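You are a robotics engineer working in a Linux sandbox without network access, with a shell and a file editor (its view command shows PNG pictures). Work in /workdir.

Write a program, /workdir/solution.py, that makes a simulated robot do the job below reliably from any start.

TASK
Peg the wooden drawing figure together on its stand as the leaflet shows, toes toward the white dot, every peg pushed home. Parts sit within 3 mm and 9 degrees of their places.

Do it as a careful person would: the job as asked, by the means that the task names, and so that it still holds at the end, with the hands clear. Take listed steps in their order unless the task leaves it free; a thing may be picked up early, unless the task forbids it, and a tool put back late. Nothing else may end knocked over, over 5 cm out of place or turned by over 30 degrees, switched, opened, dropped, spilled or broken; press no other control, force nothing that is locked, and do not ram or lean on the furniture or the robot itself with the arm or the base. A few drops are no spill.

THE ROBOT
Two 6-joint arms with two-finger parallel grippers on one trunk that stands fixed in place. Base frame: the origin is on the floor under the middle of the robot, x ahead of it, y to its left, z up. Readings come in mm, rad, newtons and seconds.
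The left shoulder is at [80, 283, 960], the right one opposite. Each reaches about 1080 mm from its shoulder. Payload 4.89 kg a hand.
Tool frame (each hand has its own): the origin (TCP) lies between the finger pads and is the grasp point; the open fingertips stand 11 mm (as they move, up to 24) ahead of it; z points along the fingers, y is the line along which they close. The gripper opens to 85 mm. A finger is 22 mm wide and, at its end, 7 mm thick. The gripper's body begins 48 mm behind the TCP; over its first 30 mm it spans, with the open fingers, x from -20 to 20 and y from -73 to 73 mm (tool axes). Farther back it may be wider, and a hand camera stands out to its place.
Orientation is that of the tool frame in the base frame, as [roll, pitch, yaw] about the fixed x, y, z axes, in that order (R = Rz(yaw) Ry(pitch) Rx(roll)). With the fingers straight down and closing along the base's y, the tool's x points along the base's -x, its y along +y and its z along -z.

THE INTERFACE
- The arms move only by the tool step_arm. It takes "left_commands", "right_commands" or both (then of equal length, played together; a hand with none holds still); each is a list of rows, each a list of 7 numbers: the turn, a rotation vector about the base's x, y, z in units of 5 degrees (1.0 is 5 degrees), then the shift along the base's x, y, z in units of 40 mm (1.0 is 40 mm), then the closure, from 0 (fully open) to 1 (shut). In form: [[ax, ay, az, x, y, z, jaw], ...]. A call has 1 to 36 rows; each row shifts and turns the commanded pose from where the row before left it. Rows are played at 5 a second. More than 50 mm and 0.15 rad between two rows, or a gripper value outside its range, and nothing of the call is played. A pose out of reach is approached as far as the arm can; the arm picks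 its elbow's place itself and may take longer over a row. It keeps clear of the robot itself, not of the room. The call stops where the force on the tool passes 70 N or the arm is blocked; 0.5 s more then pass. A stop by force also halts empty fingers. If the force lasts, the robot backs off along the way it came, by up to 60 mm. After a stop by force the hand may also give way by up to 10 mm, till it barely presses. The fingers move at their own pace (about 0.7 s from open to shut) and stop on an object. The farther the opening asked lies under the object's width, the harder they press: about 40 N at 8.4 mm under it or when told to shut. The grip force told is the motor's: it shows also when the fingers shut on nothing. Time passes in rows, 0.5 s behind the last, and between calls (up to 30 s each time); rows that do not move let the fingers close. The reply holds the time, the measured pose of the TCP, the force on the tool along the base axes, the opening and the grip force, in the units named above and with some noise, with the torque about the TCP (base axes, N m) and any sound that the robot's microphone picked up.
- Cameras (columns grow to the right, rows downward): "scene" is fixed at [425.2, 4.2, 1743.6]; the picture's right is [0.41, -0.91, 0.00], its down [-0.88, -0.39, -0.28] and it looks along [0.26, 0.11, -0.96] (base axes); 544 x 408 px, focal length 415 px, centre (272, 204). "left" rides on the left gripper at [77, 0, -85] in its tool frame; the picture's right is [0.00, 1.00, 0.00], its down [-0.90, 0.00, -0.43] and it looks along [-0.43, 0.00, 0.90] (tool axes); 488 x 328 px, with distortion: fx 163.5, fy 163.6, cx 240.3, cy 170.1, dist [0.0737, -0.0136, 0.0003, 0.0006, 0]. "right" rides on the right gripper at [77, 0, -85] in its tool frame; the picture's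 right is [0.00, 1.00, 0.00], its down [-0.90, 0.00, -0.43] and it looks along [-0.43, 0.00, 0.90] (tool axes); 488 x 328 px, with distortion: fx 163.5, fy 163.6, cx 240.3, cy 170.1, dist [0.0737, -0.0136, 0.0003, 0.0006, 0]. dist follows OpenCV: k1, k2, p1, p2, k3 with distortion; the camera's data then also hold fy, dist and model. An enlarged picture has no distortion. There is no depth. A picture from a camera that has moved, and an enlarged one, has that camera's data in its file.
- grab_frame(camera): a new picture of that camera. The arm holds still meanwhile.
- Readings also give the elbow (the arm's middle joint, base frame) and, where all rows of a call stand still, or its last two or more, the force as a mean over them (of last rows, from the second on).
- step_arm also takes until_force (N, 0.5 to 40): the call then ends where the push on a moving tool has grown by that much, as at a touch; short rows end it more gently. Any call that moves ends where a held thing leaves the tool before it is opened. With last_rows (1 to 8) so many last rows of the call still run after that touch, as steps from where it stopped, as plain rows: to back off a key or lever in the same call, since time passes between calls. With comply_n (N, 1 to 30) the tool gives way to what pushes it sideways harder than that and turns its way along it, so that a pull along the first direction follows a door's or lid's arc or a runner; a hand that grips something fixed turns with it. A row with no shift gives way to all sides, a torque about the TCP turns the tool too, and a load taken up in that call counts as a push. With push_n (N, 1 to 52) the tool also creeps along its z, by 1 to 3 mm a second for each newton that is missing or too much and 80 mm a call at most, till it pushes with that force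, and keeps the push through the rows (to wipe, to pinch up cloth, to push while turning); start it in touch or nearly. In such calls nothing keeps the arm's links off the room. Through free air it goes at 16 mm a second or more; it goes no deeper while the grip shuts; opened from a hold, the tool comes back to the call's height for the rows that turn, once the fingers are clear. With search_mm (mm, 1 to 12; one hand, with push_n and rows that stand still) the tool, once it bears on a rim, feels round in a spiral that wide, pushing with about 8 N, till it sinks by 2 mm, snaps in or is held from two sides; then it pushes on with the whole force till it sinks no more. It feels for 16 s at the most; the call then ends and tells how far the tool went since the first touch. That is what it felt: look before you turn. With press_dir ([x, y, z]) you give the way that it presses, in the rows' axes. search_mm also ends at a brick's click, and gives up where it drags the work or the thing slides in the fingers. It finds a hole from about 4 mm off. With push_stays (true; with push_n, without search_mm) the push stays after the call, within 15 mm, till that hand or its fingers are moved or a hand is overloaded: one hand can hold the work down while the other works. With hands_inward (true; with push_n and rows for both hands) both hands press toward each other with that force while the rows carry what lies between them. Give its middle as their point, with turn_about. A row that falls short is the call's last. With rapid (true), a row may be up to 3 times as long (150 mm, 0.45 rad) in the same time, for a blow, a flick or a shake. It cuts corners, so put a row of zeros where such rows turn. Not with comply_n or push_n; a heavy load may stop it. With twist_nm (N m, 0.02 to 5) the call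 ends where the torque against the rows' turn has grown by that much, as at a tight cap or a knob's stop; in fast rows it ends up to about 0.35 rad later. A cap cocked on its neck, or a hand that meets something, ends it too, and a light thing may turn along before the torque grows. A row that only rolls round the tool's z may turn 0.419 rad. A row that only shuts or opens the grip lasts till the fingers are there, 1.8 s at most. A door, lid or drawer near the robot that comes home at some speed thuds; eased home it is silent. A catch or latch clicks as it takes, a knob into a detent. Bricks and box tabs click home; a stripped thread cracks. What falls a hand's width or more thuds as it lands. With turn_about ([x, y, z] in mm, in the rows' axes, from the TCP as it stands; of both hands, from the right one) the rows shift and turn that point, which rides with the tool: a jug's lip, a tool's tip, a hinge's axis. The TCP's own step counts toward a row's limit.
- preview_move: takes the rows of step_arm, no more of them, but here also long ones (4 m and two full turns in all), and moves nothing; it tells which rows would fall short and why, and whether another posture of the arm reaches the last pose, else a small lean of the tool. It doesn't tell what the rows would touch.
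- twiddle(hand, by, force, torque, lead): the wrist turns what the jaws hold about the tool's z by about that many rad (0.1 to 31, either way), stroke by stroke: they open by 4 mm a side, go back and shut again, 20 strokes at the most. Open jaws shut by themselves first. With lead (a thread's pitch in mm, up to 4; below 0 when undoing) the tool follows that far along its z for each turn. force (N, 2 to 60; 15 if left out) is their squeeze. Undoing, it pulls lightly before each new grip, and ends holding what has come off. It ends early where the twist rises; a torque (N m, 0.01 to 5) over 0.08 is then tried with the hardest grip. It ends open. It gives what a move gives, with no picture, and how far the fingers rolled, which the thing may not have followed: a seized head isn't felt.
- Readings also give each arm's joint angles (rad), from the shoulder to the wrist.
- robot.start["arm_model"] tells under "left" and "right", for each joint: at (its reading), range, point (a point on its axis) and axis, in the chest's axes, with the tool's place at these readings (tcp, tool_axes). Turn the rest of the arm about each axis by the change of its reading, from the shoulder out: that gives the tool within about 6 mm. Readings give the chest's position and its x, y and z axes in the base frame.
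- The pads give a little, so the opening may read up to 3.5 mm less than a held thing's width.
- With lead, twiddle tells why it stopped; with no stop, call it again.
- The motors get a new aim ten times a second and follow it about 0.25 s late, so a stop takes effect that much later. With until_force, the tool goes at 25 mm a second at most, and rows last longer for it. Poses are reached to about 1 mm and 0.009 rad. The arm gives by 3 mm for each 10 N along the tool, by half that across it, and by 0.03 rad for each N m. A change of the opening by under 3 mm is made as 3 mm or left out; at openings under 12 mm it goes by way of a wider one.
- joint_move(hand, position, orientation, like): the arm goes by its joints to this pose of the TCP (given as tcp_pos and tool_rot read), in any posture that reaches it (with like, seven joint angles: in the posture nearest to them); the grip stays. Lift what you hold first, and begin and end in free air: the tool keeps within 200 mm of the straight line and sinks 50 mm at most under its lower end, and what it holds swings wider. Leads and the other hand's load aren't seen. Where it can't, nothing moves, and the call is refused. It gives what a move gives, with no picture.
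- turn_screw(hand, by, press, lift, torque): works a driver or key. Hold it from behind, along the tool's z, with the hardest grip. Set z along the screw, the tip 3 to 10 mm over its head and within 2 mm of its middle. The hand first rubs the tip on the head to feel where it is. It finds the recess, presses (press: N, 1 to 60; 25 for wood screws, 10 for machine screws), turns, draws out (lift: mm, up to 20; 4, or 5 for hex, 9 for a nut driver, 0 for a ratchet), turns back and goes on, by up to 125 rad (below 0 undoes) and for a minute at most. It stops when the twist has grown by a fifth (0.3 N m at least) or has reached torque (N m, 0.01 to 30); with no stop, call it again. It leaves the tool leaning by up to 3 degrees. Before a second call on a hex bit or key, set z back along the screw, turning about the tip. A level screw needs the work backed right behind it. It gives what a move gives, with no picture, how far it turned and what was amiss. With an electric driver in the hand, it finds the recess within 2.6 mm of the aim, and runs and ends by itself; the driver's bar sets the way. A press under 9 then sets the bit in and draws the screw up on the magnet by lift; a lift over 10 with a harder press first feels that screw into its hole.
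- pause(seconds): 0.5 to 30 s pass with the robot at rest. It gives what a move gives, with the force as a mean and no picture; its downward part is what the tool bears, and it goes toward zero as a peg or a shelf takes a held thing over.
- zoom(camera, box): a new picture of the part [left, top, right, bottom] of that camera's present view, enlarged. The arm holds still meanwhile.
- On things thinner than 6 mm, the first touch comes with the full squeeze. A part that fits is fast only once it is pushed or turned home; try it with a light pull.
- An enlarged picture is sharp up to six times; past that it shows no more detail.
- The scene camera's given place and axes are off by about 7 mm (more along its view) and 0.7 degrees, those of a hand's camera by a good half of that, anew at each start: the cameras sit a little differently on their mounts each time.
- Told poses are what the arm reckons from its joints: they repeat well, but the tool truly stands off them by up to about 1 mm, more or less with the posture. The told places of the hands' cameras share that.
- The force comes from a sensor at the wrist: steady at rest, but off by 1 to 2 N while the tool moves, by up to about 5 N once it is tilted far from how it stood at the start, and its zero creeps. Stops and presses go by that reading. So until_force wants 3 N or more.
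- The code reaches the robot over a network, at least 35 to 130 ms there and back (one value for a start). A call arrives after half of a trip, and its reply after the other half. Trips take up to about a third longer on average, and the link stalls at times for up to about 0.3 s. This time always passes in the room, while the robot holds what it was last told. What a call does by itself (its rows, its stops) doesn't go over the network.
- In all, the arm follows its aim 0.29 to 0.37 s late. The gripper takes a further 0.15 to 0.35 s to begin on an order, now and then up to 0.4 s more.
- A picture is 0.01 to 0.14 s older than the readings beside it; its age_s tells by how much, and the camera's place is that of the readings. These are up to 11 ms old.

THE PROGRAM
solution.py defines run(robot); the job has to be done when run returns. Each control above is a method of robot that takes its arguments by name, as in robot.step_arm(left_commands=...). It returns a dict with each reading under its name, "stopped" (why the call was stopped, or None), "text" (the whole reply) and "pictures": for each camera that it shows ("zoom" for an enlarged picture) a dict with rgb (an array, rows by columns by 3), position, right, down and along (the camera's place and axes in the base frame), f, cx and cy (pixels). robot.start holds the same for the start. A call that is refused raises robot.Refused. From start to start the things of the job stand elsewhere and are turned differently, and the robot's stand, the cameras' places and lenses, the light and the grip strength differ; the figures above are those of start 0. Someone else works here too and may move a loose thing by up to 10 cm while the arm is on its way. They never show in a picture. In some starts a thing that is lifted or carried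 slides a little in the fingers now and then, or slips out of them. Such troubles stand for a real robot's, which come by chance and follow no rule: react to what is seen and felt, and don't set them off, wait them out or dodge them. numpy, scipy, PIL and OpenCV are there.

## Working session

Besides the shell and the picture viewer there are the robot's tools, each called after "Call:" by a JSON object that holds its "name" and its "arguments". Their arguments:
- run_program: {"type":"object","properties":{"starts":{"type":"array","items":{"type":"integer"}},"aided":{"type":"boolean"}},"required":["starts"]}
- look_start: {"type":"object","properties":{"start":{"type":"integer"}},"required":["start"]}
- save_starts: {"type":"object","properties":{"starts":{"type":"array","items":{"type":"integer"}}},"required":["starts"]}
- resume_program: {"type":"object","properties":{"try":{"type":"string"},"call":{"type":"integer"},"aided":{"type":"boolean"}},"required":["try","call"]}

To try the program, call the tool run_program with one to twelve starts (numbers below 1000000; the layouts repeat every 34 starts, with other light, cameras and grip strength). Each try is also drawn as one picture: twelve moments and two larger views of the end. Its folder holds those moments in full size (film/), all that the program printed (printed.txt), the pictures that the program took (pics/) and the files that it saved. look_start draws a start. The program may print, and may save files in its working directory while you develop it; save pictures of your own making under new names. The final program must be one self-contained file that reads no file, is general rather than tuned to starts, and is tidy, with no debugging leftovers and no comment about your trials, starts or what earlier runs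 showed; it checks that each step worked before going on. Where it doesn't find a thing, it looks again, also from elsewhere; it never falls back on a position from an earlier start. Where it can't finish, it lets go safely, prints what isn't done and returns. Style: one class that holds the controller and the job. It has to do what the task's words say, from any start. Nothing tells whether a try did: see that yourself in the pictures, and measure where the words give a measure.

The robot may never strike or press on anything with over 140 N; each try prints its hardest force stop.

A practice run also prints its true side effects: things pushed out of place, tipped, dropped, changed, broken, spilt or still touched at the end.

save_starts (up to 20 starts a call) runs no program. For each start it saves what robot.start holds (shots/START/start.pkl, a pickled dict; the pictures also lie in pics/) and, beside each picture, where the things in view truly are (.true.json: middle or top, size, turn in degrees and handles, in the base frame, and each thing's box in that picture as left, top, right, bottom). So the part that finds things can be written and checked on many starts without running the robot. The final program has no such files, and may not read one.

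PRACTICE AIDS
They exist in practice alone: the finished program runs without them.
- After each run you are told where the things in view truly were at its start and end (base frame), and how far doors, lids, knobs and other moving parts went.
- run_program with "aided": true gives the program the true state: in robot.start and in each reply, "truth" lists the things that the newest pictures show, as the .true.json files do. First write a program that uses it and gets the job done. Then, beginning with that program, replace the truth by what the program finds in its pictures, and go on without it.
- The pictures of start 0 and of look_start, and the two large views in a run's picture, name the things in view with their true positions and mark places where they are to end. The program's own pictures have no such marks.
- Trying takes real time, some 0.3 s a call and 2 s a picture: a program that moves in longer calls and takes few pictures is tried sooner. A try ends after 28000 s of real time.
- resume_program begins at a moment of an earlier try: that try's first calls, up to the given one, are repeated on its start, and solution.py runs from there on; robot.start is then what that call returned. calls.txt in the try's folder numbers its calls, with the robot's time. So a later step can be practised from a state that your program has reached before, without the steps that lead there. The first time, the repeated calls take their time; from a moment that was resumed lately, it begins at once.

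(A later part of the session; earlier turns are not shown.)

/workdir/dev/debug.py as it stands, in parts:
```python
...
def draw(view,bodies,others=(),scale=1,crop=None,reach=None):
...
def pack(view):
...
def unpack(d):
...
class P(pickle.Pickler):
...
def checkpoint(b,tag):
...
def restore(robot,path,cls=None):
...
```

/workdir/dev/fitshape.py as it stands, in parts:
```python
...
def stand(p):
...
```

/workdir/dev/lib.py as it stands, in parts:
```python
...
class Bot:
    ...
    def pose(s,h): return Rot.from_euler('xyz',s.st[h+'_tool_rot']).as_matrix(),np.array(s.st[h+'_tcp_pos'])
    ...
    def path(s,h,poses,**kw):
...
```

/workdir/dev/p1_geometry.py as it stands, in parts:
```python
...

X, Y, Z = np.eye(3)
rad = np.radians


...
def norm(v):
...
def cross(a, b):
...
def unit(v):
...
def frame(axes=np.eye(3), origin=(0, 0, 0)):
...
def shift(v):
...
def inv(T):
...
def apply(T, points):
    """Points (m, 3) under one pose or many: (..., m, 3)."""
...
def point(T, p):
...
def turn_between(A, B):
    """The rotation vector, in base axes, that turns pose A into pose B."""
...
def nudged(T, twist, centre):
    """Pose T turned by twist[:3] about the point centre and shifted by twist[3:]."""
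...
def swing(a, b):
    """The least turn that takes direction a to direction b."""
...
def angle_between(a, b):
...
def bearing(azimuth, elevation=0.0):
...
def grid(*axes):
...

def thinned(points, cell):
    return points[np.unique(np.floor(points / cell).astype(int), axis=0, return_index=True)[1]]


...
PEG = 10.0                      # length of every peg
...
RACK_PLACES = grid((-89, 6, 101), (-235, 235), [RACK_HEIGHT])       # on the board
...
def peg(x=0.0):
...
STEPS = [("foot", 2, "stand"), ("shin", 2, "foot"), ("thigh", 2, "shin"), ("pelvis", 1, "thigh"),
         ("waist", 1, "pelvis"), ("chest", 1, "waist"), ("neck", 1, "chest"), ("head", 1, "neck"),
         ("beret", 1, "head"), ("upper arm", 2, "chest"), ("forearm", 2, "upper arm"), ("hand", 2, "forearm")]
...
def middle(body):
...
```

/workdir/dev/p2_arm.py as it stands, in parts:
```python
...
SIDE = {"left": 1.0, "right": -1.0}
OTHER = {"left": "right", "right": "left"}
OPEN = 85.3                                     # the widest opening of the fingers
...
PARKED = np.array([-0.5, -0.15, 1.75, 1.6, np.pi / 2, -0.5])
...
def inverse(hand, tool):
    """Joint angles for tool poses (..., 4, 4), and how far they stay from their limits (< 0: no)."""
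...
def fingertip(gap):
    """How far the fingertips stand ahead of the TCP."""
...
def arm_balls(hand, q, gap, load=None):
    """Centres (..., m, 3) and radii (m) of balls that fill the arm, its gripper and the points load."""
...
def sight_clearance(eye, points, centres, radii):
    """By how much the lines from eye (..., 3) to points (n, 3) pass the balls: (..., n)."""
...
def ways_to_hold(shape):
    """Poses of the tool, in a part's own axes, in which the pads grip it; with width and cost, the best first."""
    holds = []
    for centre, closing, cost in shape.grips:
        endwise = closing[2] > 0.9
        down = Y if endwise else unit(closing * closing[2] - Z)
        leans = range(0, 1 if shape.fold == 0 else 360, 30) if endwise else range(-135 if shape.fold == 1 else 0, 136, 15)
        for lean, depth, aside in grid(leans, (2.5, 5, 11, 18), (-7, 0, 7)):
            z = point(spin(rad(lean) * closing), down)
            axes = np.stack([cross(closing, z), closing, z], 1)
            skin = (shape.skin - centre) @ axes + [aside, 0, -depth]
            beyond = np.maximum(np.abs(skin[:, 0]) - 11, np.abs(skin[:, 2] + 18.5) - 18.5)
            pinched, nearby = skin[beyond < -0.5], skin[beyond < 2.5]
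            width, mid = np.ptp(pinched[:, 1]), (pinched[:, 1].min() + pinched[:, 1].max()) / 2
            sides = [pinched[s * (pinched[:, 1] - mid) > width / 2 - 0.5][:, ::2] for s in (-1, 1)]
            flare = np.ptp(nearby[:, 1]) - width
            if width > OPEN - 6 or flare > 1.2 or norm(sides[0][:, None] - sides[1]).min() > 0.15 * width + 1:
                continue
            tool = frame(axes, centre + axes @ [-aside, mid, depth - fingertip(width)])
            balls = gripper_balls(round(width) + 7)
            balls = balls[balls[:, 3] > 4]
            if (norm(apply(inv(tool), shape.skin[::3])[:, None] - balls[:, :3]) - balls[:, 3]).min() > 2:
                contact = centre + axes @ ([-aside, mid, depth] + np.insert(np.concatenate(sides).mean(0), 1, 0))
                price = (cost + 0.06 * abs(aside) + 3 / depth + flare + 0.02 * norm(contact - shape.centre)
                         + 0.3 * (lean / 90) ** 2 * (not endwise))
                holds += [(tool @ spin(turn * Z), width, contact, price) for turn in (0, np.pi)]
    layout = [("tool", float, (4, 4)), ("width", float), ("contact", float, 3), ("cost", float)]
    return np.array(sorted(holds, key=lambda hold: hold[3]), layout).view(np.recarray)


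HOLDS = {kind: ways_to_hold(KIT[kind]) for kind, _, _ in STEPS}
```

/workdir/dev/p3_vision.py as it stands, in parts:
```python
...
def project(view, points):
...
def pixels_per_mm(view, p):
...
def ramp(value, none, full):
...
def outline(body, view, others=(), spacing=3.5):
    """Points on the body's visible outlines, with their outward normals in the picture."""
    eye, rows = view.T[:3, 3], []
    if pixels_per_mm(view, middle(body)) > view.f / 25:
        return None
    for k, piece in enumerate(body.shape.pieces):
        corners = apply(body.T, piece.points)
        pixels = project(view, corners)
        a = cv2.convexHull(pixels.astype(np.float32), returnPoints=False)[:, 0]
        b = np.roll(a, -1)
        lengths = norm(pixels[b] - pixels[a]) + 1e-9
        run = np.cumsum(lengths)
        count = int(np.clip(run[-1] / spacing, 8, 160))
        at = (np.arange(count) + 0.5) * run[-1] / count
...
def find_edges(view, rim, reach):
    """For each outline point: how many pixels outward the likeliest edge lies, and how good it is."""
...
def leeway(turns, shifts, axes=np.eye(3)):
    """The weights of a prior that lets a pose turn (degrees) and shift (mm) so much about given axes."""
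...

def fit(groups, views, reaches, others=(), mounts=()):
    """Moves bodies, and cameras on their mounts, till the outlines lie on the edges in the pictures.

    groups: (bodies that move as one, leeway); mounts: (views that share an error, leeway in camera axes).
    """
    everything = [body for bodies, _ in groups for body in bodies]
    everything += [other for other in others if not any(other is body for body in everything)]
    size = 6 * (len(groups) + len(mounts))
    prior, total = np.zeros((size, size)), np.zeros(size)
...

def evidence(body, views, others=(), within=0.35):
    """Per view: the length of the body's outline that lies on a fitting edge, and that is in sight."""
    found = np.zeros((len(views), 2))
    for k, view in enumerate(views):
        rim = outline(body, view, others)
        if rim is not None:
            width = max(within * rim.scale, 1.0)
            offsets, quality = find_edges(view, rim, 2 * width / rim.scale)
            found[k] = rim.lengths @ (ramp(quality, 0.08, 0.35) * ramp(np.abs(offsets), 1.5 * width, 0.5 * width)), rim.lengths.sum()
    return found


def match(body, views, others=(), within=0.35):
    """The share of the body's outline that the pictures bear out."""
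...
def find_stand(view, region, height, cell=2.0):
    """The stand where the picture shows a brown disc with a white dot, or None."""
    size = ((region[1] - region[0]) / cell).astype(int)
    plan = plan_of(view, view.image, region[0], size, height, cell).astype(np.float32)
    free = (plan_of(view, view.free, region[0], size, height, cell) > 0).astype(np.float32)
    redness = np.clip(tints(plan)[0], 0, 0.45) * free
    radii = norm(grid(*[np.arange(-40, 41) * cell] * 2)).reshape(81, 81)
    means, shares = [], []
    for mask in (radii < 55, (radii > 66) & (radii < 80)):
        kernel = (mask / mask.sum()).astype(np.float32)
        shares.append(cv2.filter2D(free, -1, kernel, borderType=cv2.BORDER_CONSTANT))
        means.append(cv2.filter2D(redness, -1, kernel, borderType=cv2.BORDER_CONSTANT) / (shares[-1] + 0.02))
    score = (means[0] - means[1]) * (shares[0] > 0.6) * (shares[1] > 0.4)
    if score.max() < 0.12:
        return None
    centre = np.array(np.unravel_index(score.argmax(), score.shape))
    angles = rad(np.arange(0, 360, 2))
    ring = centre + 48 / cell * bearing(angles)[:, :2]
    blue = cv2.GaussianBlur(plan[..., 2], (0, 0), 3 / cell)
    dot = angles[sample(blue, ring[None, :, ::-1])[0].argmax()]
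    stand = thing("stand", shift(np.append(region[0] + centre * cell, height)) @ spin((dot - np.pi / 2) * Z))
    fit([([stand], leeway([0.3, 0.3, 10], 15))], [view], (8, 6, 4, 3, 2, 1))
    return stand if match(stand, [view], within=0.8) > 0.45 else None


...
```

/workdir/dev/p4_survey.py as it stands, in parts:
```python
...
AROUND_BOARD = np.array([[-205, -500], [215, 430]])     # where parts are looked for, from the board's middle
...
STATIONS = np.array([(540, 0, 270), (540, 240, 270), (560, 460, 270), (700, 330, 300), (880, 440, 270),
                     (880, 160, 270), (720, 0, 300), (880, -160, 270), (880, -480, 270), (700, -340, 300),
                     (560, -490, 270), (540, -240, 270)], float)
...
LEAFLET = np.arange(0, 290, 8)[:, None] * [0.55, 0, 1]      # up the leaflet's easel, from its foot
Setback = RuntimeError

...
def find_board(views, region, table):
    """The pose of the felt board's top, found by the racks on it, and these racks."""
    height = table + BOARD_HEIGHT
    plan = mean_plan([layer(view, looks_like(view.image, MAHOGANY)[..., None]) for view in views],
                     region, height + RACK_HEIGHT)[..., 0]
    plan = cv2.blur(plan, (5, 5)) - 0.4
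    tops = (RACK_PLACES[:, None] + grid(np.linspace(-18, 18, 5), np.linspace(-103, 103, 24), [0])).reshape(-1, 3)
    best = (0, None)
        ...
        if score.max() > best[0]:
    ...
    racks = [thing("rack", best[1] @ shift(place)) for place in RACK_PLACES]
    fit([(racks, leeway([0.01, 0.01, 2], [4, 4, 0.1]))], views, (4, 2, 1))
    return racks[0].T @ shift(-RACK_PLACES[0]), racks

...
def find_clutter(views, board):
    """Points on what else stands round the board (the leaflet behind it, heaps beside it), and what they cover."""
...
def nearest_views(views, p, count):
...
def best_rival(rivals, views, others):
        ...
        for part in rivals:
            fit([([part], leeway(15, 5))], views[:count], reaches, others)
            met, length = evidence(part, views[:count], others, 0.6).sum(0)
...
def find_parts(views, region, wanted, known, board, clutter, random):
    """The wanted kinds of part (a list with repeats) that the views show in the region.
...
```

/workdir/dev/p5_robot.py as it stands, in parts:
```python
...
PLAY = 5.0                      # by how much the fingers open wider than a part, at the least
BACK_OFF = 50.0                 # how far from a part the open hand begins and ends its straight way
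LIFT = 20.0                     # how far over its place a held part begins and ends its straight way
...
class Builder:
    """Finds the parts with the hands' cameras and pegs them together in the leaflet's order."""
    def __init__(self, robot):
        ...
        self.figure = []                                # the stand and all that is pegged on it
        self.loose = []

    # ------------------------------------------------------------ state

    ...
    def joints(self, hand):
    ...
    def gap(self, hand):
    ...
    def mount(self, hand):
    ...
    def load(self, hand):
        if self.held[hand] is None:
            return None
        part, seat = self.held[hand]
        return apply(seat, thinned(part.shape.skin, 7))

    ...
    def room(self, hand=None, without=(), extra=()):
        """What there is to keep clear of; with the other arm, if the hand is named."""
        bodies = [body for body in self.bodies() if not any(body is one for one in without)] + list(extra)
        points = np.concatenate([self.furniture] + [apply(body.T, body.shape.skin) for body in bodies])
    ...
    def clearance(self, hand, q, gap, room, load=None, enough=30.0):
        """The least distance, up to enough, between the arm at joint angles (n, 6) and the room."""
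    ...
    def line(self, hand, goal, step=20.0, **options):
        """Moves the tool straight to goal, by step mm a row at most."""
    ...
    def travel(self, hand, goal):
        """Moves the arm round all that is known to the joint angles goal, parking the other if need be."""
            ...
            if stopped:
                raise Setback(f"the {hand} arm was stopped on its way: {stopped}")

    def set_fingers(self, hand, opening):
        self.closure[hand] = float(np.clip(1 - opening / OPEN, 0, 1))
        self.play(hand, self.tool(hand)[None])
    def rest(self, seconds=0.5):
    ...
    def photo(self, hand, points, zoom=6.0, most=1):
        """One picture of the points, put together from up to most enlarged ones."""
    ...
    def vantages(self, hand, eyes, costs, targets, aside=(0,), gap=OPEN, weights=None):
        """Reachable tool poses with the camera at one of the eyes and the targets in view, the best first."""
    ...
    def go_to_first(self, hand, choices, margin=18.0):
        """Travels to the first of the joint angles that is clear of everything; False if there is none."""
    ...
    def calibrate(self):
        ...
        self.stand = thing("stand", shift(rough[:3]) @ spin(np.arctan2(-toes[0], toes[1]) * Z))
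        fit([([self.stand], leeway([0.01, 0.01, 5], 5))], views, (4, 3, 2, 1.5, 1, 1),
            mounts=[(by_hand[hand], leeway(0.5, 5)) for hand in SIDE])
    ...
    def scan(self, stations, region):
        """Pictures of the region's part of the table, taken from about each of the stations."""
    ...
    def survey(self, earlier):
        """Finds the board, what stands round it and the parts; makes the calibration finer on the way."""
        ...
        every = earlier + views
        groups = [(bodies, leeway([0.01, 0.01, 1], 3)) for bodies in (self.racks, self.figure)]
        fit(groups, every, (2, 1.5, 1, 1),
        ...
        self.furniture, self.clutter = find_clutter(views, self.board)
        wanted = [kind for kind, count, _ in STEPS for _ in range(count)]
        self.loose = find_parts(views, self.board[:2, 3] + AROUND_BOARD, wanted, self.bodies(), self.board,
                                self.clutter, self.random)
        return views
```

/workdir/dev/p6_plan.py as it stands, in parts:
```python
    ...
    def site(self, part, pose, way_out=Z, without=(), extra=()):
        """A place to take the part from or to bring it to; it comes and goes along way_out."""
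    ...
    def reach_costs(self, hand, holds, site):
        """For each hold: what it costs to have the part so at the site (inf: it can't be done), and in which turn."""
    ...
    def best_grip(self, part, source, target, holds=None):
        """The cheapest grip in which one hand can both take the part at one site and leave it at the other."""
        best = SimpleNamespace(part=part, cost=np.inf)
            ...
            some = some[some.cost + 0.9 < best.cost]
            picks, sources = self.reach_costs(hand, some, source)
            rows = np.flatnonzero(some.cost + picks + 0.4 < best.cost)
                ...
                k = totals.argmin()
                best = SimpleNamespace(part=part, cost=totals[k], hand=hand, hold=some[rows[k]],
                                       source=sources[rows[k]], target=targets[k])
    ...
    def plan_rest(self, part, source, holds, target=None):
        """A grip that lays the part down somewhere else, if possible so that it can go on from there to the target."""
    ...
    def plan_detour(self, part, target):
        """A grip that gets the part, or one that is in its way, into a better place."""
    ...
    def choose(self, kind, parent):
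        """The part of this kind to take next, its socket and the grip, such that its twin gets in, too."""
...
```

```bash
cd /workdir && python - <<'EOF'
p='dev/p2_arm.py'; s=open(p).read()
s=s.replace('''        leans = range(0, 1 if shape.fold == 0 else 360, 30) if endwise else range(-135 if shape.fold == 1 else 0, 136, 15)
''','''        if endwise:
            leans = np.arange(0, 360 / shape.fold, 30) if shape.fold else [0]
        else:
            leans = np.arange(-135 if shape.fold == 1 else 0, 136, 7.5 if shape.fold == 2 else 15)
''')
s=s.replace('''            beyond = np.maximum(np.abs(skin[:, 0]) - 11, np.abs(skin[:, 2] + 18.5) - 18.5)
            pinched, nearby = skin[beyond < -0.5], skin[beyond < 2.5]
''','''            beyond = np.maximum(np.abs(skin[:, 0]) - 11, skin[:, 2])
            pinched, nearby = skin[(beyond < -0.5) & (skin[:, 2] > -37)], skin[beyond < 2.5]
''')
open(p,'w').write(s)

p='dev/p3_vision.py'; s=open(p).read()
a=s.index('def fit(groups'); b=s.index('def evidence')
s=s[:a]+'''def loosely(body, turns, shifts):
    """For fit: a body that may turn about its middle and shift."""
    return [body], leeway(turns, shifts), body.shape.centre


def fit(groups, views, reaches, others=(), mounts=()):
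    """Moves bodies, and cameras on their mounts, till the outlines lie on the edges in the pictures.

    groups: (bodies that move as one, leeway, pivot in the first one's axes); a group may lie within an
    earlier one. mounts: (views that share an error, leeway in camera axes). reaches: how far edges are
    looked for, round by round.
    """
    moving = list({id(body): body for bodies, _, _ in groups for body in bodies}.values())
    everything = moving + [other for other in others if not among(other, moving)]
    size = 6 * (len(groups) + len(mounts))
    prior, total = np.zeros((size, size)), np.zeros(size)
    for k, entry in enumerate([*groups, *mounts]):
        prior[6 * k:6 * k + 6, 6 * k:6 * k + 6] = entry[1]
    for reach in reaches:
        pivots = [point(bodies[0].T, pivot) for bodies, _, pivot in groups]
        slopes, misses, weights, widths = [], [], [], []
        for body, view in itertools.product(moving, views):
            rim = outline(body, view, everything)
            if rim is None:
                continue
            offsets, quality = find_edges(view, rim, reach)
            local = (rim.points - view.T[:3, 3]) @ view.T[:3, :3]
            push = np.c_[rim.normals, -(rim.normals * local[:, :2]).sum(1) / local[:, 2]] * view.f / local[:, 2:]
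            outward = push @ view.T[:3, :3].T
            slope = np.zeros((len(local), size))
            for k, (bodies, _, _) in enumerate(groups):
                if among(body, bodies):
                    slope[:, 6 * k:6 * k + 6] = np.c_[cross(rim.points - pivots[k], outward), outward]
            for k, (mounted, _) in enumerate(mounts, len(groups)):
                if among(view, mounted):
                    slope[:, 6 * k:6 * k + 6] = -np.c_[cross(local, push), push]
            slopes.append(slope)
            misses.append(offsets)
            weights.append(quality * rim.lengths / (1 + (0.3 * rim.scale) ** 2) / 3)
            widths.append(np.full(len(local), max(0.4 * reach * rim.scale, 0.8)))
        if not slopes:
            return
        slopes, misses, weights, widths = map(np.concatenate, (slopes, misses, weights, widths))
        step = np.zeros(size)
        for slack in (3, 2, 1.4, 1, 1, 1):
            trusted = slopes.T * weights / (1 + ((slopes @ step - misses) / (widths * slack)) ** 2) ** 2
            step = np.linalg.solve(trusted @ slopes + prior, trusted @ misses - prior @ total)
        total += step
        twists = step.reshape(-1, 6)
        for (bodies, _, _), pivot, twist in list(zip(groups, pivots, twists))[::-1]:
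            motion = nudged(np.eye(4), twist, pivot)
            for body in bodies:
                body.T = motion @ body.T
        for (mounted, _), twist in zip(mounts, twists[len(groups):]):
            for view in mounted:
                view.T = view.T @ nudged(np.eye(4), twist, ORIGIN)


'''+s[b:]
s=s.replace("fit([([stand], leeway([0.3, 0.3, 10], 15))]","fit([loosely(stand, [0.3, 0.3, 10], 15)]")
s=s.replace('''    if pixels_per_mm(view, middle(body)) > view.f / 25:
        return None
''','''    scale, spot = pixels_per_mm(view, middle(body)), project(view, middle(body))
    if scale > view.f / 25 or norm(spot - spot.clip(0, view.free.shape[::-1])) > 2 * scale * body.shape.radius:
        return None
''').replace('''        return None
    scale = pixels_per_mm(view, middle(body))
''','''        return None
''')
open(p,'w').write(s)

p='dev/p1_geometry.py'; s=open(p).read()
s=s.replace("X, Y, Z = np.eye(3)\n","X, Y, Z = np.eye(3)\nORIGIN = np.zeros(3)\n")
s=s.replace('''def thinned(''','''def among(item, items):
    return any(item is one for one in items)


def thinned(''')
open(p,'w').write(s)

p='dev/p4_survey.py'; s=open(p).read()
s=s.replace("fit([(racks, leeway([0.01, 0.01, 2], [4, 4, 0.1]))]","fit([(racks, leeway([0.01, 0.01, 2], [4, 4, 0.1]), -RACK_PLACES[0])]")
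s=s.replace("fit([([part], leeway(15, 5))]","fit([loosely(part, 15, 5)]")
s=s.replace("Setback = RuntimeError","Setback = RuntimeError")
open(p,'w').write(s)

p='dev/p5_robot.py'; s=open(p).read()
s=s.replace("fit([([self.stand], leeway([0.01, 0.01, 5], 5))]","fit([loosely(self.stand, [0.01, 0.01, 5], 5)]")
s=s.replace("groups = [(bodies, leeway([0.01, 0.01, 1], 3)) for bodies in (self.racks, self.figure)]","groups = [(bodies, leeway([0.01, 0.01, 1], 3), ORIGIN) for bodies in (self.racks, self.figure)]")
s=s.replace("if not any(body is one for one in without)]","if not among(body, without)]")
s=s.replace('''                raise Setback(f"the {hand} arm was stopped on its way: {stopped}")
''','''                raise Setback(f"the {hand} arm was stopped on its way: {stopped}")
            if norm(self.tool(hand)[:3, 3] - fine[-1, :3, 3]) > 5:
                raise Setback(f"the {hand} arm fell short of its goal")
''')
s=s.replace('''        self.loose = []
''','''        self.loose = []
        self.last_seen = []                             # where parts were when they went missing
''',1)
s=s.replace('''        wanted = [kind for kind, count, _ in STEPS for _ in range(count)]
        self.loose = find_parts(views, self.board[:2, 3] + AROUND_BOARD, wanted, self.bodies(), self.board,
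                                self.clutter, self.random)
        return views
''','''        self.take_stock(views, self.board[:2, 3] + AROUND_BOARD)
        return views

    def missing(self):
        """The kinds of the parts, with repeats, that are neither in the figure nor found."""
        known = [body.kind for body in self.figure + self.loose + [load[0] for load in self.held.values() if load]]
        return [kind for kind, count, _ in STEPS for _ in range(count - known.count(kind))]

    def take_stock(self, views, region):
        """Forgets the loose parts that the views do not bear out, and finds the missing ones in the region."""
        for part in list(self.loose):
            close = nearest_views(views, middle(part), 7)
            if len(close) > 3:
                fit([loosely(part, 3, 1)], close, (1.5, 1), self.bodies())
                if match(part, close, self.bodies(), 0.6) < 0.5:
                    self.forget(part)
        if self.missing():
            self.loose += find_parts(views, region, self.missing(), self.bodies(), self.board, self.clutter, self.random)

    def forget(self, part):
        self.loose = [other for other in self.loose if other is not part]

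    def search(self, around=None):
        """Looks for the missing parts round a point, or all over the table; each time from other places."""
        region = self.board[:2, 3] + AROUND_BOARD
        if around is None:
            stations = STATIONS + [0, self.board[1, 3], self.table] + self.random.uniform(-35, 35, STATIONS.shape)
        else:
            around = np.clip(around[:2], *region)
            region = np.clip(around + [[-150], [150]], *(region + [[-20], [60]]))
            angles = self.random.uniform(0, 1) + np.arange(7) * 2 * np.pi / 7
            stations = np.append(around, self.table + 240) + 140 * bearing(angles)
        views = self.scan(sorted(stations, key=lambda station: station[1] > 0), region)
        fit([(self.racks, leeway(0.01, 0.05), ORIGIN)], views, (2, 1.5, 1), self.bodies(),
            [([view], leeway(0.06, 0.5)) for view in views])
        self.take_stock(views, region)
''')
s=s.replace('''    def set_fingers(self''','''    def arrive(self, hand, goal, step=12.0):
        """Moves the tool straight to goal, and corrects what it then is off."""
        for _ in range(3):
            stopped = self.line(hand, goal, step)
            if stopped:
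                raise Setback(f"the {hand} arm was stopped: {stopped}")
            if norm(self.tool(hand)[:3, 3] - goal[:3, 3]) < 0.4:
                break

    def set_fingers(self''')
open(p,'w').write(s)

p='dev/p6_plan.py'; s=open(p).read()
s=s.replace("picks, sources = self.reach_costs(hand, some, source)","picks, sources = self.reach_costs(hand, some, source) if source else (0 * some.cost, some.tool)")
s=s.replace('''can both take the part at one site and leave it at the other."""''','''can take the part at the source, if any, and leave it at the target."""''')
s=s.replace("part=part, cost=totals[k], hand=hand, hold=some[rows[k]],","part=part, cost=totals[k], hand=hand, hold=some[rows[k]], site=target,")
open(p,'w').write(s)
EOF
cat > dev/p7_job.py <<'EOF'

    # ------------------------------------------------------------ close looks

    def eye(self, hand):
        return (self.tool(hand) @ self.mount(hand))[:3, 3]

    def close_up(self, hand, bodies, around=None, within=45.0, margin=10.0, most=2):
        """A picture of the bodies, or of as much of them as lies so near to the point around."""
        points = np.concatenate([apply(body.T, thinned(body.shape.skin, 5)) for body in bodies])
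        if around is not None:
            points = points[norm(points - around) < within]
        return self.photo(hand, (points[:, None] + margin * np.r_[np.eye(3), -np.eye(3)]).reshape(-1, 3), 6.0, most)

    def go_and_watch(self, hand, targets, axis, earlier=(), subjects=(), distances=(150, 200, 270)):
        """Takes the camera to where it sees the targets from the side of the axis, and not as from earlier eyes."""
        centre = targets.mean(0)
        spots = grid(rad(np.arange(0, 360, 15)), rad([5, 17, 30, 43, 58]), distances)
        ways = bearing(spots[:, 0], spots[:, 1])
        eyes = centre + spots[:, 2:] * ways
        knowledge = (np.eye(3) - ways[:, :, None] * ways[:, None]) * (distances[0] / spots[:, 2, None, None]) ** 2
        for way in (unit(eye - centre) for eye in earlier):
            knowledge += np.eye(3) - np.outer(way, way)
        costs = np.sqrt(np.trace(inv(knowledge + 0.05 * np.eye(3)), axis1=1, axis2=2)) * (1.2 if len(earlier) else 0.2)
        costs += 2 * (ways @ axis - 0.35) ** 2 + 1.5 * ramp(eyes[:, 2] - self.table, 110, 60)
        other = OTHER[hand]
        costs += 2.5 * (sight_clearance(eyes, targets, *arm_balls(other, self.joints(other), self.gap(other))) < 0.5).mean(1)
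        tree = self.room(without=subjects).cloud.coarse
        lines = centre + np.linspace(0.15, 1, 40)[:, None] * (eyes - centre)[:, None]
        costs += 1.5 * ramp(tree.query(lines, distance_upper_bound=10)[0].min(1), 10, 3)
        roomy = tree.query(eyes, distance_upper_bound=50)[0] > 40
        keep = np.argsort(costs + 9 * ~roomy + 2 * ramp(norm(eyes - [60, 420 * SIDE[hand], 960]), 950, 1100))[:150]
        return self.go_to_first(hand, self.vantages(hand, eyes[keep], costs[keep], targets, (0, -22, 22), self.gap(hand))[0], 14)

    def carried_by(self, body):
        """The body and all of the figure that rests on it."""
        bodies = [body]
        for other in self.figure[1:]:
            if any(among(parent, bodies) for parent in other.parents):
                bodies.append(other)
        return bodies

    def play_in_figure(self, shifts=1.5):
        """For fit: how the stand may slide, and how each part may wobble on its peg."""
        groups = [(self.figure, leeway([0.1, 0.1, 0.3], [shifts, shifts, 0.6]), ORIGIN)]
        below_hips = ("foot", "shin", "thigh")
        for body in self.figure[1:]:
            bodies = [one for one in self.carried_by(body) if (one.kind in below_hips) == (body.kind in below_hips)]
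            aside = 1.0 if body.kind == "pelvis" else 0.2
            turns = [0.7, 0.7, 0.01 if body.shape.fold == 0 else 2.5 if body.kind in ("chest", "hand") else 0.7]
            groups.append((bodies, leeway(turns, [aside, aside, 0.3], body.T[:3, :3]), ORIGIN))
        return groups

    def fit_scene(self, views, part, turns=3.0, shifts=1.5, reaches=(4, 3, 2, 1.5, 1, 0.7, 0.5)):
        """Fits the figure and one more part to the views; the first view sets the frame."""
        fit(self.play_in_figure() + [loosely(part, turns, shifts)], views, reaches, self.bodies(),
            [([view], leeway(0.08, 0.7)) for view in views[1:]])

    def held_part(self, hand):
        """The part in the hand, at its present pose."""
        part, seat = self.held[hand]
        part.T = self.tool(hand) @ seat
        return part

    def note_seat(self, hand):
        part = self.held[hand][0]
        self.held[hand] = (part, inv(self.tool(hand)) @ part.T)

    def find_in_hand(self, grip, views):
        """Fits the held part to the views, also where it has slid or turned between the pads."""
        part, tool = self.held_part(grip.hand), self.tool(grip.hand)
        if self.gap(grip.hand) < 3:
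            raise Setback(f"the {part.kind} slipped out of the {grip.hand} hand")
        group, before = ([part], leeway([3, 6, 3], [2, 0.5, 2], tool[:3, :3]), grip.hold.contact), part.T
        fit([group], views, (3, 2, 1.5, 1, 0.7), self.bodies())
        found = [(match(part, views, self.bodies(), 0.5), part.T)]
        if found[0][0] < 0.6:
            for turn, x, z in grid(rad(np.r_[-80:81:10]), (-6, 0, 6), (-5, 0, 5, 10)):
                if abs(turn) + np.hypot(x, z) / 10 < 1.5:
                    twist = np.r_[turn * tool[:3, 1], tool[:3, :3] @ [x, 0, z]]
                    part.T = nudged(before, twist, point(before, grip.hold.contact))
                    fit([group], views, (3.5, 2.5, 1.5, 1), self.bodies())
                    found.append((match(part, views, self.bodies(), 0.5) - 0.12, part.T))
        sureness, part.T = max(found, key=lambda entry: entry[0])
        if sureness < 0.3:
            part.T = before
        self.note_seat(grip.hand)
        return sureness

    # ------------------------------------------------------------ taking and leaving

    def roomy_opening(self, grip, tool):
        """The opening that leaves the fingers most room at this pose of the tool, both inside and out."""
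        room, q = self.room(without=[grip.part]), inverse(grip.hand, tool @ shift(-np.outer([0, 10, 25], Z)))[0]
        openings = np.minimum(grip.hold.width + np.array([16, 12, 9, 7, PLAY]), OPEN)
        outside = np.array([self.clearance(grip.hand, q, opening, room).min() for opening in openings])
        return openings[np.argmax(outside > np.minimum(outside.max() - 0.3, (openings - grip.hold.width) / 2))]

    def take(self, grip):
        """Picks the part up, after a look whether it is still there."""
        hand, part, hold = grip.hand, grip.part, grip.hold
        part.T = grip.source
        opening = self.roomy_opening(grip, part.T @ hold.tool)
        self.travel(OTHER[hand], PARKED)
        if self.gap(hand) > opening + 3:
            self.set_fingers(hand, opening)
        self.travel(hand, inverse(hand, part.T @ hold.tool @ shift(-BACK_OFF * Z))[0])
        self.set_fingers(hand, opening)
        self.rest()
        view = self.close_up(hand, [part])
        fit([loosely(part, 2, 1)], [view], (2, 1.5, 1, 0.7), self.bodies())
        met, seen = evidence(part, [view], self.bodies(), 0.6)[0]
        self.log("look", part, view, met / (seen + 5), grip.source)
        if met < 0.45 * (seen - 10) and norm(middle(part) - self.doubted) > 3:
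            self.doubted = middle(part)
            self.lose(part)
            raise Setback(f"the {part.kind} is not where it was")
        goal = part.T @ hold.tool
        back_off = goal @ shift(-BACK_OFF * Z)
        self.arrive(hand, back_off)
        blocked = self.line(hand, goal, 6, until_force=5)
        if not blocked:
            self.arrive(hand, goal)
            self.set_fingers(hand, 0)
            self.rest()
        if blocked or not -4.5 < self.gap(hand) - hold.width < 2.5 or self.gap(hand) < 3:
            self.log("miss", blocked, self.gap(hand), hold.width)
            self.set_fingers(hand, max(opening, self.gap(hand) + PLAY))
            self.line(hand, back_off, 8)
            self.lose(part)
            raise Setback(f"the {hand} hand did not get hold of the {part.kind}")
        self.forget(part)
        self.held[hand], self.grip = (part, inv(self.tool(hand)) @ part.T), grip
        if self.line(hand, shift(LIFT * Z) @ self.tool(hand), 5):
            raise Setback(f"the {part.kind} could not be lifted")

    def lose(self, part):
        self.forget(part)
        self.last_seen.append(middle(part))

    def carry(self, grip):
        """Brings the held part to over its target; if it has slid on the way, the target is chosen anew."""
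        hand, room = grip.hand, self.room()
        for _ in range(3):
            seat = self.held[hand][1]
            q, slack = inverse(hand, shift(np.outer([45, 32, LIFT], grip.site.way_out)) @ grip.target @ inv(seat))
            roomy = (slack > 0.05) & (self.clearance(hand, q, self.gap(hand), room, self.load(hand)) > 8)
            self.travel(hand, q[roomy.argmax() if roomy.any() else -1])
            self.rest()
            view = self.close_up(hand, [self.held_part(hand)], margin=14)
            sureness = self.find_in_hand(grip, [view])
            self.log("held", grip.part, view, sureness, self.tool(hand) @ seat)
            if self.sits_as_planned(grip):
                return
            again = self.best_grip(grip.part, None, grip.site, self.present_hold(grip))
            if not np.isfinite(again.cost):
                break
            grip.hold, grip.target = again.hold, again.target
        raise Setback(f"the {grip.part.kind} has slid too far in the fingers")

    def sits_as_planned(self, grip):
        change = grip.hold.tool @ self.held[grip.hand][1]
        return norm(turn_between(np.eye(4), change)) < rad(7) and norm(point(change, grip.hold.contact) - grip.hold.contact) < 3

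    def present_hold(self, grip):
        """The one way in which the part is held now, for each hand's list of holds."""
        holds, seat = HOLDS[grip.part.kind][:1].copy(), self.held[grip.hand][1]
        holds[0] = inv(seat), self.gap(grip.hand) + 0.5, point(inv(seat), point(inv(grip.hold.tool), grip.hold.contact)), 0
        return {grip.hand: holds, OTHER[grip.hand]: holds[:0]}

    def let_go(self, grip):
        hand = grip.hand
        self.held_part(hand)
        self.set_fingers(hand, self.roomy_opening(grip, self.tool(hand)))
        self.held[hand] = None
        self.line(hand, self.tool(hand) @ shift(-BACK_OFF * Z), 6)
        self.rest()

    def lay_down(self, grip):
        """Puts the held part down at the grip's target, on the board."""
        self.carry(grip)
        hand, part = grip.hand, grip.part
        goal = grip.target @ inv(self.held[hand][1])
        self.arrive(hand, shift(6 * Z) @ goal, 8)
        self.line(hand, shift(-0.8 * Z) @ goal, 1.5, until_force=3)
        self.let_go(grip)
        self.loose.append(part)
        fit([loosely(part, 6, 3)], [self.close_up(hand, [part])], (4, 3, 2, 1, 0.7), self.bodies())

    # ------------------------------------------------------------ pegging

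    def look_at_joint(self, grip, hands):
        centre = self.socket(grip)[:3, 3] + 8 * grip.site.way_out
        return [self.close_up(hand, self.figure + [grip.part], centre, *((45, 8, 2) if hand == grip.hand else (85, 8, 4)))
                for hand in hands]

    def socket(self, grip):
        """Where the part belongs, by the present poses of the parts that take it."""
        ways = [parent.T @ offset for parent, offset in zip(grip.parents, grip.offsets)]
        if len(ways) == 1:
            return ways[0]
        tops = [point(parent.T, parent.shape.sockets[0][:3, 3]) for parent in grip.parents]
        x = unit(tops[1] - tops[0]) * np.sign((tops[1] - tops[0]) @ ways[0][:3, 0])
        y = unit(cross(Z, x))
        return frame(np.stack([x, y, cross(x, y)], 1), np.mean(tops, 0))

    def misfit(self, grip):
        """How the part stands off its socket: sideways at the peg's tip, outward, and turned."""
        off = inv(self.socket(grip)) @ grip.part.T
        turn = angle_between(off[:3, 2], Z) if grip.part.shape.fold == 0 else norm(turn_between(np.eye(4), off))
        return norm(point(off, -PEG * Z)[:2]), off[2, 3], turn

    def sight(self, grip):
        """Measures the held part against its socket, from as many sides as it takes."""
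        hand, part, watcher = grip.hand, self.held_part(grip.hand), OTHER[grip.hand]
        socket = self.socket(grip)
        targets = apply(socket, grid((-4, 4), (-4, 4), (-1, 5, 12)))
        views = self.look_at_joint(grip, [hand])
        for _ in range(3):
            if not self.go_and_watch(watcher, targets, socket[:3, 2], [view.T[:3, 3] for view in views], grip.parents):
                break
            views += self.look_at_joint(grip, [watcher])
            self.find_in_hand(grip, views)
            self.fit_scene(views, part)
            self.note_seat(hand)
            scene = self.bodies() + [part]
            proofs = [sum(evidence(body, views, scene, 0.5) for body in bodies) for bodies in ([part], grip.parents)]
            good = [(proof[:, 0] > 12) & (proof[:, 0] > 0.4 * proof[:, 1]) for proof in proofs]
            self.log("sight", grip, views, proofs)
            rays = unit(np.array([view.T[:3, 3] for view in views]) - socket[:3, 3])
            if all(norm(cross(rays[some][:, None], rays[some])).max(initial=0) > 0.5 for some in good):
                return
        if len(views) > 1 and not good[1].any():
            self.figure_in_doubt = True
        if len(views) < 2 or not (good[0] & good[1])[1:].any():
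            raise Setback(f"the {part.kind} and its hole cannot be made out")

    def seated(self, grip):
        """The tool's pose at which the held part is in its socket."""
        return self.socket(grip) @ inv(self.held[grip.hand][1])

    def push_home(self, grip):
        """Pushes the held part into its socket; if it does not go in, draws it back and tells so."""
        hand, axis = grip.hand, self.socket(grip)[:3, 2]
        upright = axis[2] > 0.95
        goal = self.seated(grip)
        self.arrive(hand, shift((PEG + 2.5) * axis) @ goal, 5)
        for _ in range(3):
            stopped = self.line(hand, shift(-(1.6 if upright else 0.9) * axis) @ goal, 1.6, until_force=4)
            self.rest()
            part = self.held_part(hand)
            views = self.look_at_joint(grip, [hand, OTHER[hand]])
            self.fit_scene(views, part, 2, 1)
            self.note_seat(hand)
            aside, out, _ = self.misfit(grip)
            self.log("depth", grip, views, stopped, (self.tool(hand) - goal)[:3, 3] @ axis)
            if aside < 1.8 and out < 0.9:
                return True
            if aside > 1.8 or out > 7:
                break
            goal = self.seated(grip)
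        self.line(hand, shift((LIFT - max(out, 0)) * axis) @ self.tool(hand), 3)
        return False

    def square_up(self, grip):
        """With the held part pegged in, turns the chest to face as the stand does."""
        chest = next((body for body in self.figure + [grip.part] if body.kind == "chest"), None)
        if grip.part.kind in ("chest", "upper arm", "forearm", "hand"):
            across = self.stand.T[:2, :2].T @ chest.T[:2, 0]
            turn = -np.arctan(across[1] / across[0])
            self.log("square", np.degrees(turn))
            if abs(turn) > rad(0.5):
                motion = nudged(np.eye(4), np.r_[turn * Z, 0, 0, 0], chest.T[:3, 3])
                self.line(grip.hand, motion @ self.tool(grip.hand), 1.5)
                for body in self.carried_by(chest) if chest is not grip.part else ():
                    body.T = motion @ body.T

    def peg_in(self, grip):
        """Brings the held part to the figure, pegs it in, lets go and checks that it sits."""
        hand, part = grip.hand, grip.part
        self.carry(grip)
        for _ in range(3):
            grip.offsets = [inv(parent.T) @ grip.target for parent in grip.parents]
            self.arrive(hand, shift(17 * grip.site.way_out) @ self.seated(grip), 8)
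            self.sight(grip)
            if self.push_home(grip):
                break
            grip.target = self.socket(grip)
        else:
            raise Setback(f"the {part.kind} does not go into its hole")
        for chances in (2, 1, 0):
            self.square_up(grip)
            gripped = self.tool(hand) @ inv(part.T) if False else inv(self.held[hand][1])
            self.let_go(grip)
            views = self.look_at_joint(grip, [hand, OTHER[hand]])
            self.fit_scene(views, part)
            aside, out, turn = self.misfit(grip)
            sureness = match(part, views, self.bodies(), 0.5)
            self.log("seat", grip, views, sureness)
            if sureness < 0.35 or aside > 2.5 or out > 8:
                self.figure_in_doubt = True
                break
            if out < 1.2 and turn < rad(5) or not chances:
                break
            self.line(hand, part.T @ gripped, 5)
            self.set_fingers(hand, 0)
            self.held[hand] = (part, inv(self.tool(hand)) @ part.T)
            self.line(hand, self.seated(grip) @ shift(0 * Z), 1.5, until_force=4)
            self.held_part(hand)
        if part.shape.fold == 0:
            model = grip.parents[0].T @ grip.upright
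            part.T = frame((swing(model[:3, 2], part.T[:3, 2]) @ model)[:3, :3], part.T[:3, 3])
        part.parents, part.offset = grip.parents, grip.upright
        self.figure.append(part)

    # ------------------------------------------------------------ the job

    def next_step(self):
        placed = [body.kind for body in self.figure]
        return next(((kind, parent) for kind, count, parent in STEPS if placed.count(kind) < count), None)

    def find_missing(self, needed):
        """Looks for parts that went missing; gives up only if none of the needed kind turns up."""
        while self.last_seen:
            around = self.last_seen.pop()
            if self.missing():
                self.search(around)
        for _ in range(3):
            if needed in self.missing():
                self.search()
        if not any(part.kind == needed for part in self.loose):
            raise LookupError(f"no {needed} was found")

    def add(self, kind, parent):
        """Pegs one part of the kind into the figure, or first puts one where it can be gripped for that."""
        self.find_missing(kind)
        grip = self.choose(kind, parent)
        self.log("grip", grip)
        if np.isfinite(grip.cost):
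            grip.upright = inv(grip.parents[0].T) @ grip.socket
            self.take(grip)
            self.peg_in(grip)
        else:
            detour = self.plan_detour(grip.part, grip.site)
            self.log("detour", detour)
            if detour is None:
                self.lose(grip.part)
                raise Setback(f"there is no way to grip the {kind}")
            self.take(detour)
            self.lay_down(detour)

    def recover(self):
        """Gets both hands empty and out of the way."""
        for hand in SIDE:
            if self.held[hand]:
                self.rest()
                part = self.held_part(hand)
                if self.gap(hand) < 3:
                    self.held[hand] = None
                    self.lose(part)
                    self.figure_in_doubt = True
                    continue
                self.travel(OTHER[hand], PARKED)
                self.find_in_hand(self.grip, [self.close_up(hand, [part], margin=14)])
                grip = self.plan_rest(part, None, self.present_hold(self.grip))
                if grip is None:
                    raise Setback(f"there is no place to put the {part.kind} down")
                self.lay_down(grip)
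        for hand in SIDE:
            self.travel(hand, PARKED)
EOF
sh dev/build.sh
cat > dev/exp.py <<'EOF'
from debug import *
sys.path.insert(0,'/workdir')
from mont import mont
def off(A,B): return np.r_[np.degrees(turn_between(A,B)),B[:3,3]-A[:3,3]]
def local(A,B): M=inv(A)@B; return np.r_[np.degrees(turn_between(np.eye(4),M)),M[:3,3]]
def tilt(T): return int(np.degrees(np.arccos(np.clip(T[2,2],-1,1))))
def fm(v,n=1): return '['+' '.join(f'{x:.{n}f}' for x in np.ravel(v))+']'
def describe(g):
    if g is None or not np.isfinite(g.cost): return 'none'
    H=g.hold; lean=np.degrees(np.arccos(np.clip(-H.tool[2,2],-1,1))); c=point(inv(H.tool),H.contact)
    return f'{g.part.kind} at{fm(middle(g.part),0)} t{tilt(g.part.T)}>{tilt(g.target)} {g.hand[0]}{lean:.0f}/w{H.width:.0f}/d{fingertip(H.width)-c[2]:.0f}/x{c[0]:.0f}={g.cost:.1f}'
COUNT=[0]
def say(b,*a): print(f"{b.robot.n} t{b.readings['time']:.0f}",*a,file=open('log.txt','a'))
def pic(b,tag,views,bodies,centre,r=42):
    os.makedirs('dbg',exist_ok=True)
    ims=[draw(v,bodies,b.bodies(),crop=(centre,r,300)) for v in views]
    cv2.imwrite(f'dbg/{b.robot.n:04d}_{tag}.jpg',np.concatenate(ims,1)[...,::-1])
def log(b,what,*a):
    if what in('grip','detour'): say(b,what.upper(),describe(a[0]))
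    elif what in('look','held'):
        part,view,m,T0=a; say(b,' ',what,f'{m:.2f}',fm(local(T0,part.T)),*([f'gap {b.gap(view.hand)}'] if what=='held' else [])); pic(b,what,[view],[part],middle(part))
    elif what in('sight','depth','seat'):
        g,views=a[:2]; S=b.socket(g); extra=[fm(p,0) for p in a[2]] if what=='sight' else [x if not isinstance(x,float) else round(x,2) for x in a[2:]]
        if what=='depth': extra.append(fm(b.readings[g.hand+'_force']))
        say(b,' ',what,fm(local(S,g.part.T)),*extra); pic(b,what,views,b.figure+[g.part],S[:3,3]+6*S[:3,2])
        if what=='seat' or os.path.exists('/workdir/KEEP'): P(open(f'dbg/{b.robot.n:04d}_{what}.pkl','wb')).dump(([pack(v) for v in views],b.figure,g.part))
    else: say(b,' ',what,*[round(x,2) if isinstance(x,float) else x for x in a])
Builder.log=log
def drive(b,steps=99):
    import traceback
    for k,v in dict(last_seen=[],doubted=ORIGIN,figure_in_doubt=False,grip=None).items():
        if not hasattr(b,k): setattr(b,k,v)
    n=0
    while b.next_step() and steps>0:
        steps-=1
        try: b.add(*b.next_step())
        except Setback as e:
            say(b,'SETBACK',e); n+=1
            if n>5: break
            b.recover()
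        checkpoint(b,f'{b.robot.n}')
        if b.figure_in_doubt: say(b,'DOUBT'); break
    for h in SIDE: b.travel(h,PARKED)
    print('placed',len(b.figure)-1,'setbacks',n)
EOF
cat > solution.py <<'EOF'
import sys; sys.path.insert(0,'/workdir/dev')
from exp import *
def run(robot):
    b=restore(robot,'/workdir/runs/011_start1/ck_survey.pkl')
    b.furniture,b.clutter=find_clutter([unpack(v) for v in pickle.load(open('/workdir/runs/011_start1/survey.pkl','rb'))['views']],b.board)
    drive(b)
EOF
```

```text
(no output)
```

Call:
{"name": "resume_program", "arguments": {"try": "011_start1", "call": 174}}

```text
start 1: the program ran to its end; ended at 1741 s after 1303 calls; force stops 0; side effects: none; picture: runs/017_start1/film.png
truly, at the start (base frame, mm): figure stand middle [689.0, 54.0, 748.0], turned 131.0 degrees; wooden foot middle [738.0, 262.0, 753.0], turned -171.0 degrees; wooden shin middle [690.0, 363.0, 772.0], turned -90.0 degrees; wooden thigh middle [630.0, 386.0, 747.0], turned 177.0 degrees; wooden foot middle [611.0, -172.0, 753.0], turned -17.0 degrees; wooden shin middle [879.0, -263.0, 772.0], turned -90.0 degrees; wooden thigh middle [750.0, -377.0, 739.0], turned 44.0 degrees; wooden pelvis middle [823.0, 155.0, 757.0], turned -136.0 degrees; waist ball middle [913.0, -300.0, 752.0], turned -115.0 degrees; wooden chest middle [879.0, -107.0, 769.0], turned -90.0 degrees; wooden neck middle [897.0, 125.0, 750.0], turned -40.0 degrees; wooden head middle [883.0, 19.0, 758.0], turned 3.0 degrees; red beret middle [829.0, 279.0, 749.0], turned -165.0 degrees; wooden upper arm middle [674.0, 166.0, 764.0], turned 134.0 degrees; wooden forearm middle [614.0, 348.0, 760.0], turned -71.0 degrees; wooden hand middle [690.0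, 285.0, 758.0], turned -90.0 degrees
truly, at the end (base frame, mm): figure stand middle [689.0, 54.0, 748.0], turned 132.0 degrees; wooden foot middle [704.0, 51.0, 763.0], turned 132.0 degrees; wooden shin middle [680.0, 63.0, 801.0], turned -146.0 degrees; wooden thigh middle [680.0, 63.0, 858.0], turned 41.0 degrees; wooden foot middle [687.0, 69.0, 763.0], turned 132.0 degrees; wooden shin middle [697.0, 45.0, 801.0], turned 169.0 degrees; wooden thigh middle [697.0, 45.0, 858.0], turned 138.0 degrees; wooden pelvis middle [689.0, 54.0, 902.0], turned 133.0 degrees; waist ball middle [689.0, 54.0, 925.0], turned 61.0 degrees; wooden chest middle [689.0, 54.0, 958.0], turned -48.0 degrees; wooden head middle [689.0, 54.0, 1007.0], turned 39.0 degrees; red beret middle [881.0, 22.0, 748.0], turned 167.0 degrees; wooden upper arm middle [674.0, 166.0, 764.0], turned 134.0 degrees; wooden forearm middle [614.0, 348.0, 760.0], turned -71.0 degrees; wooden hand middle [690.0, 285.0, 758.0], turned -90.0 degrees; wooden upper arm middle [918.0, -250.0, 764.0], turned -173.0 degrees
placed 11 setbacks 6
```

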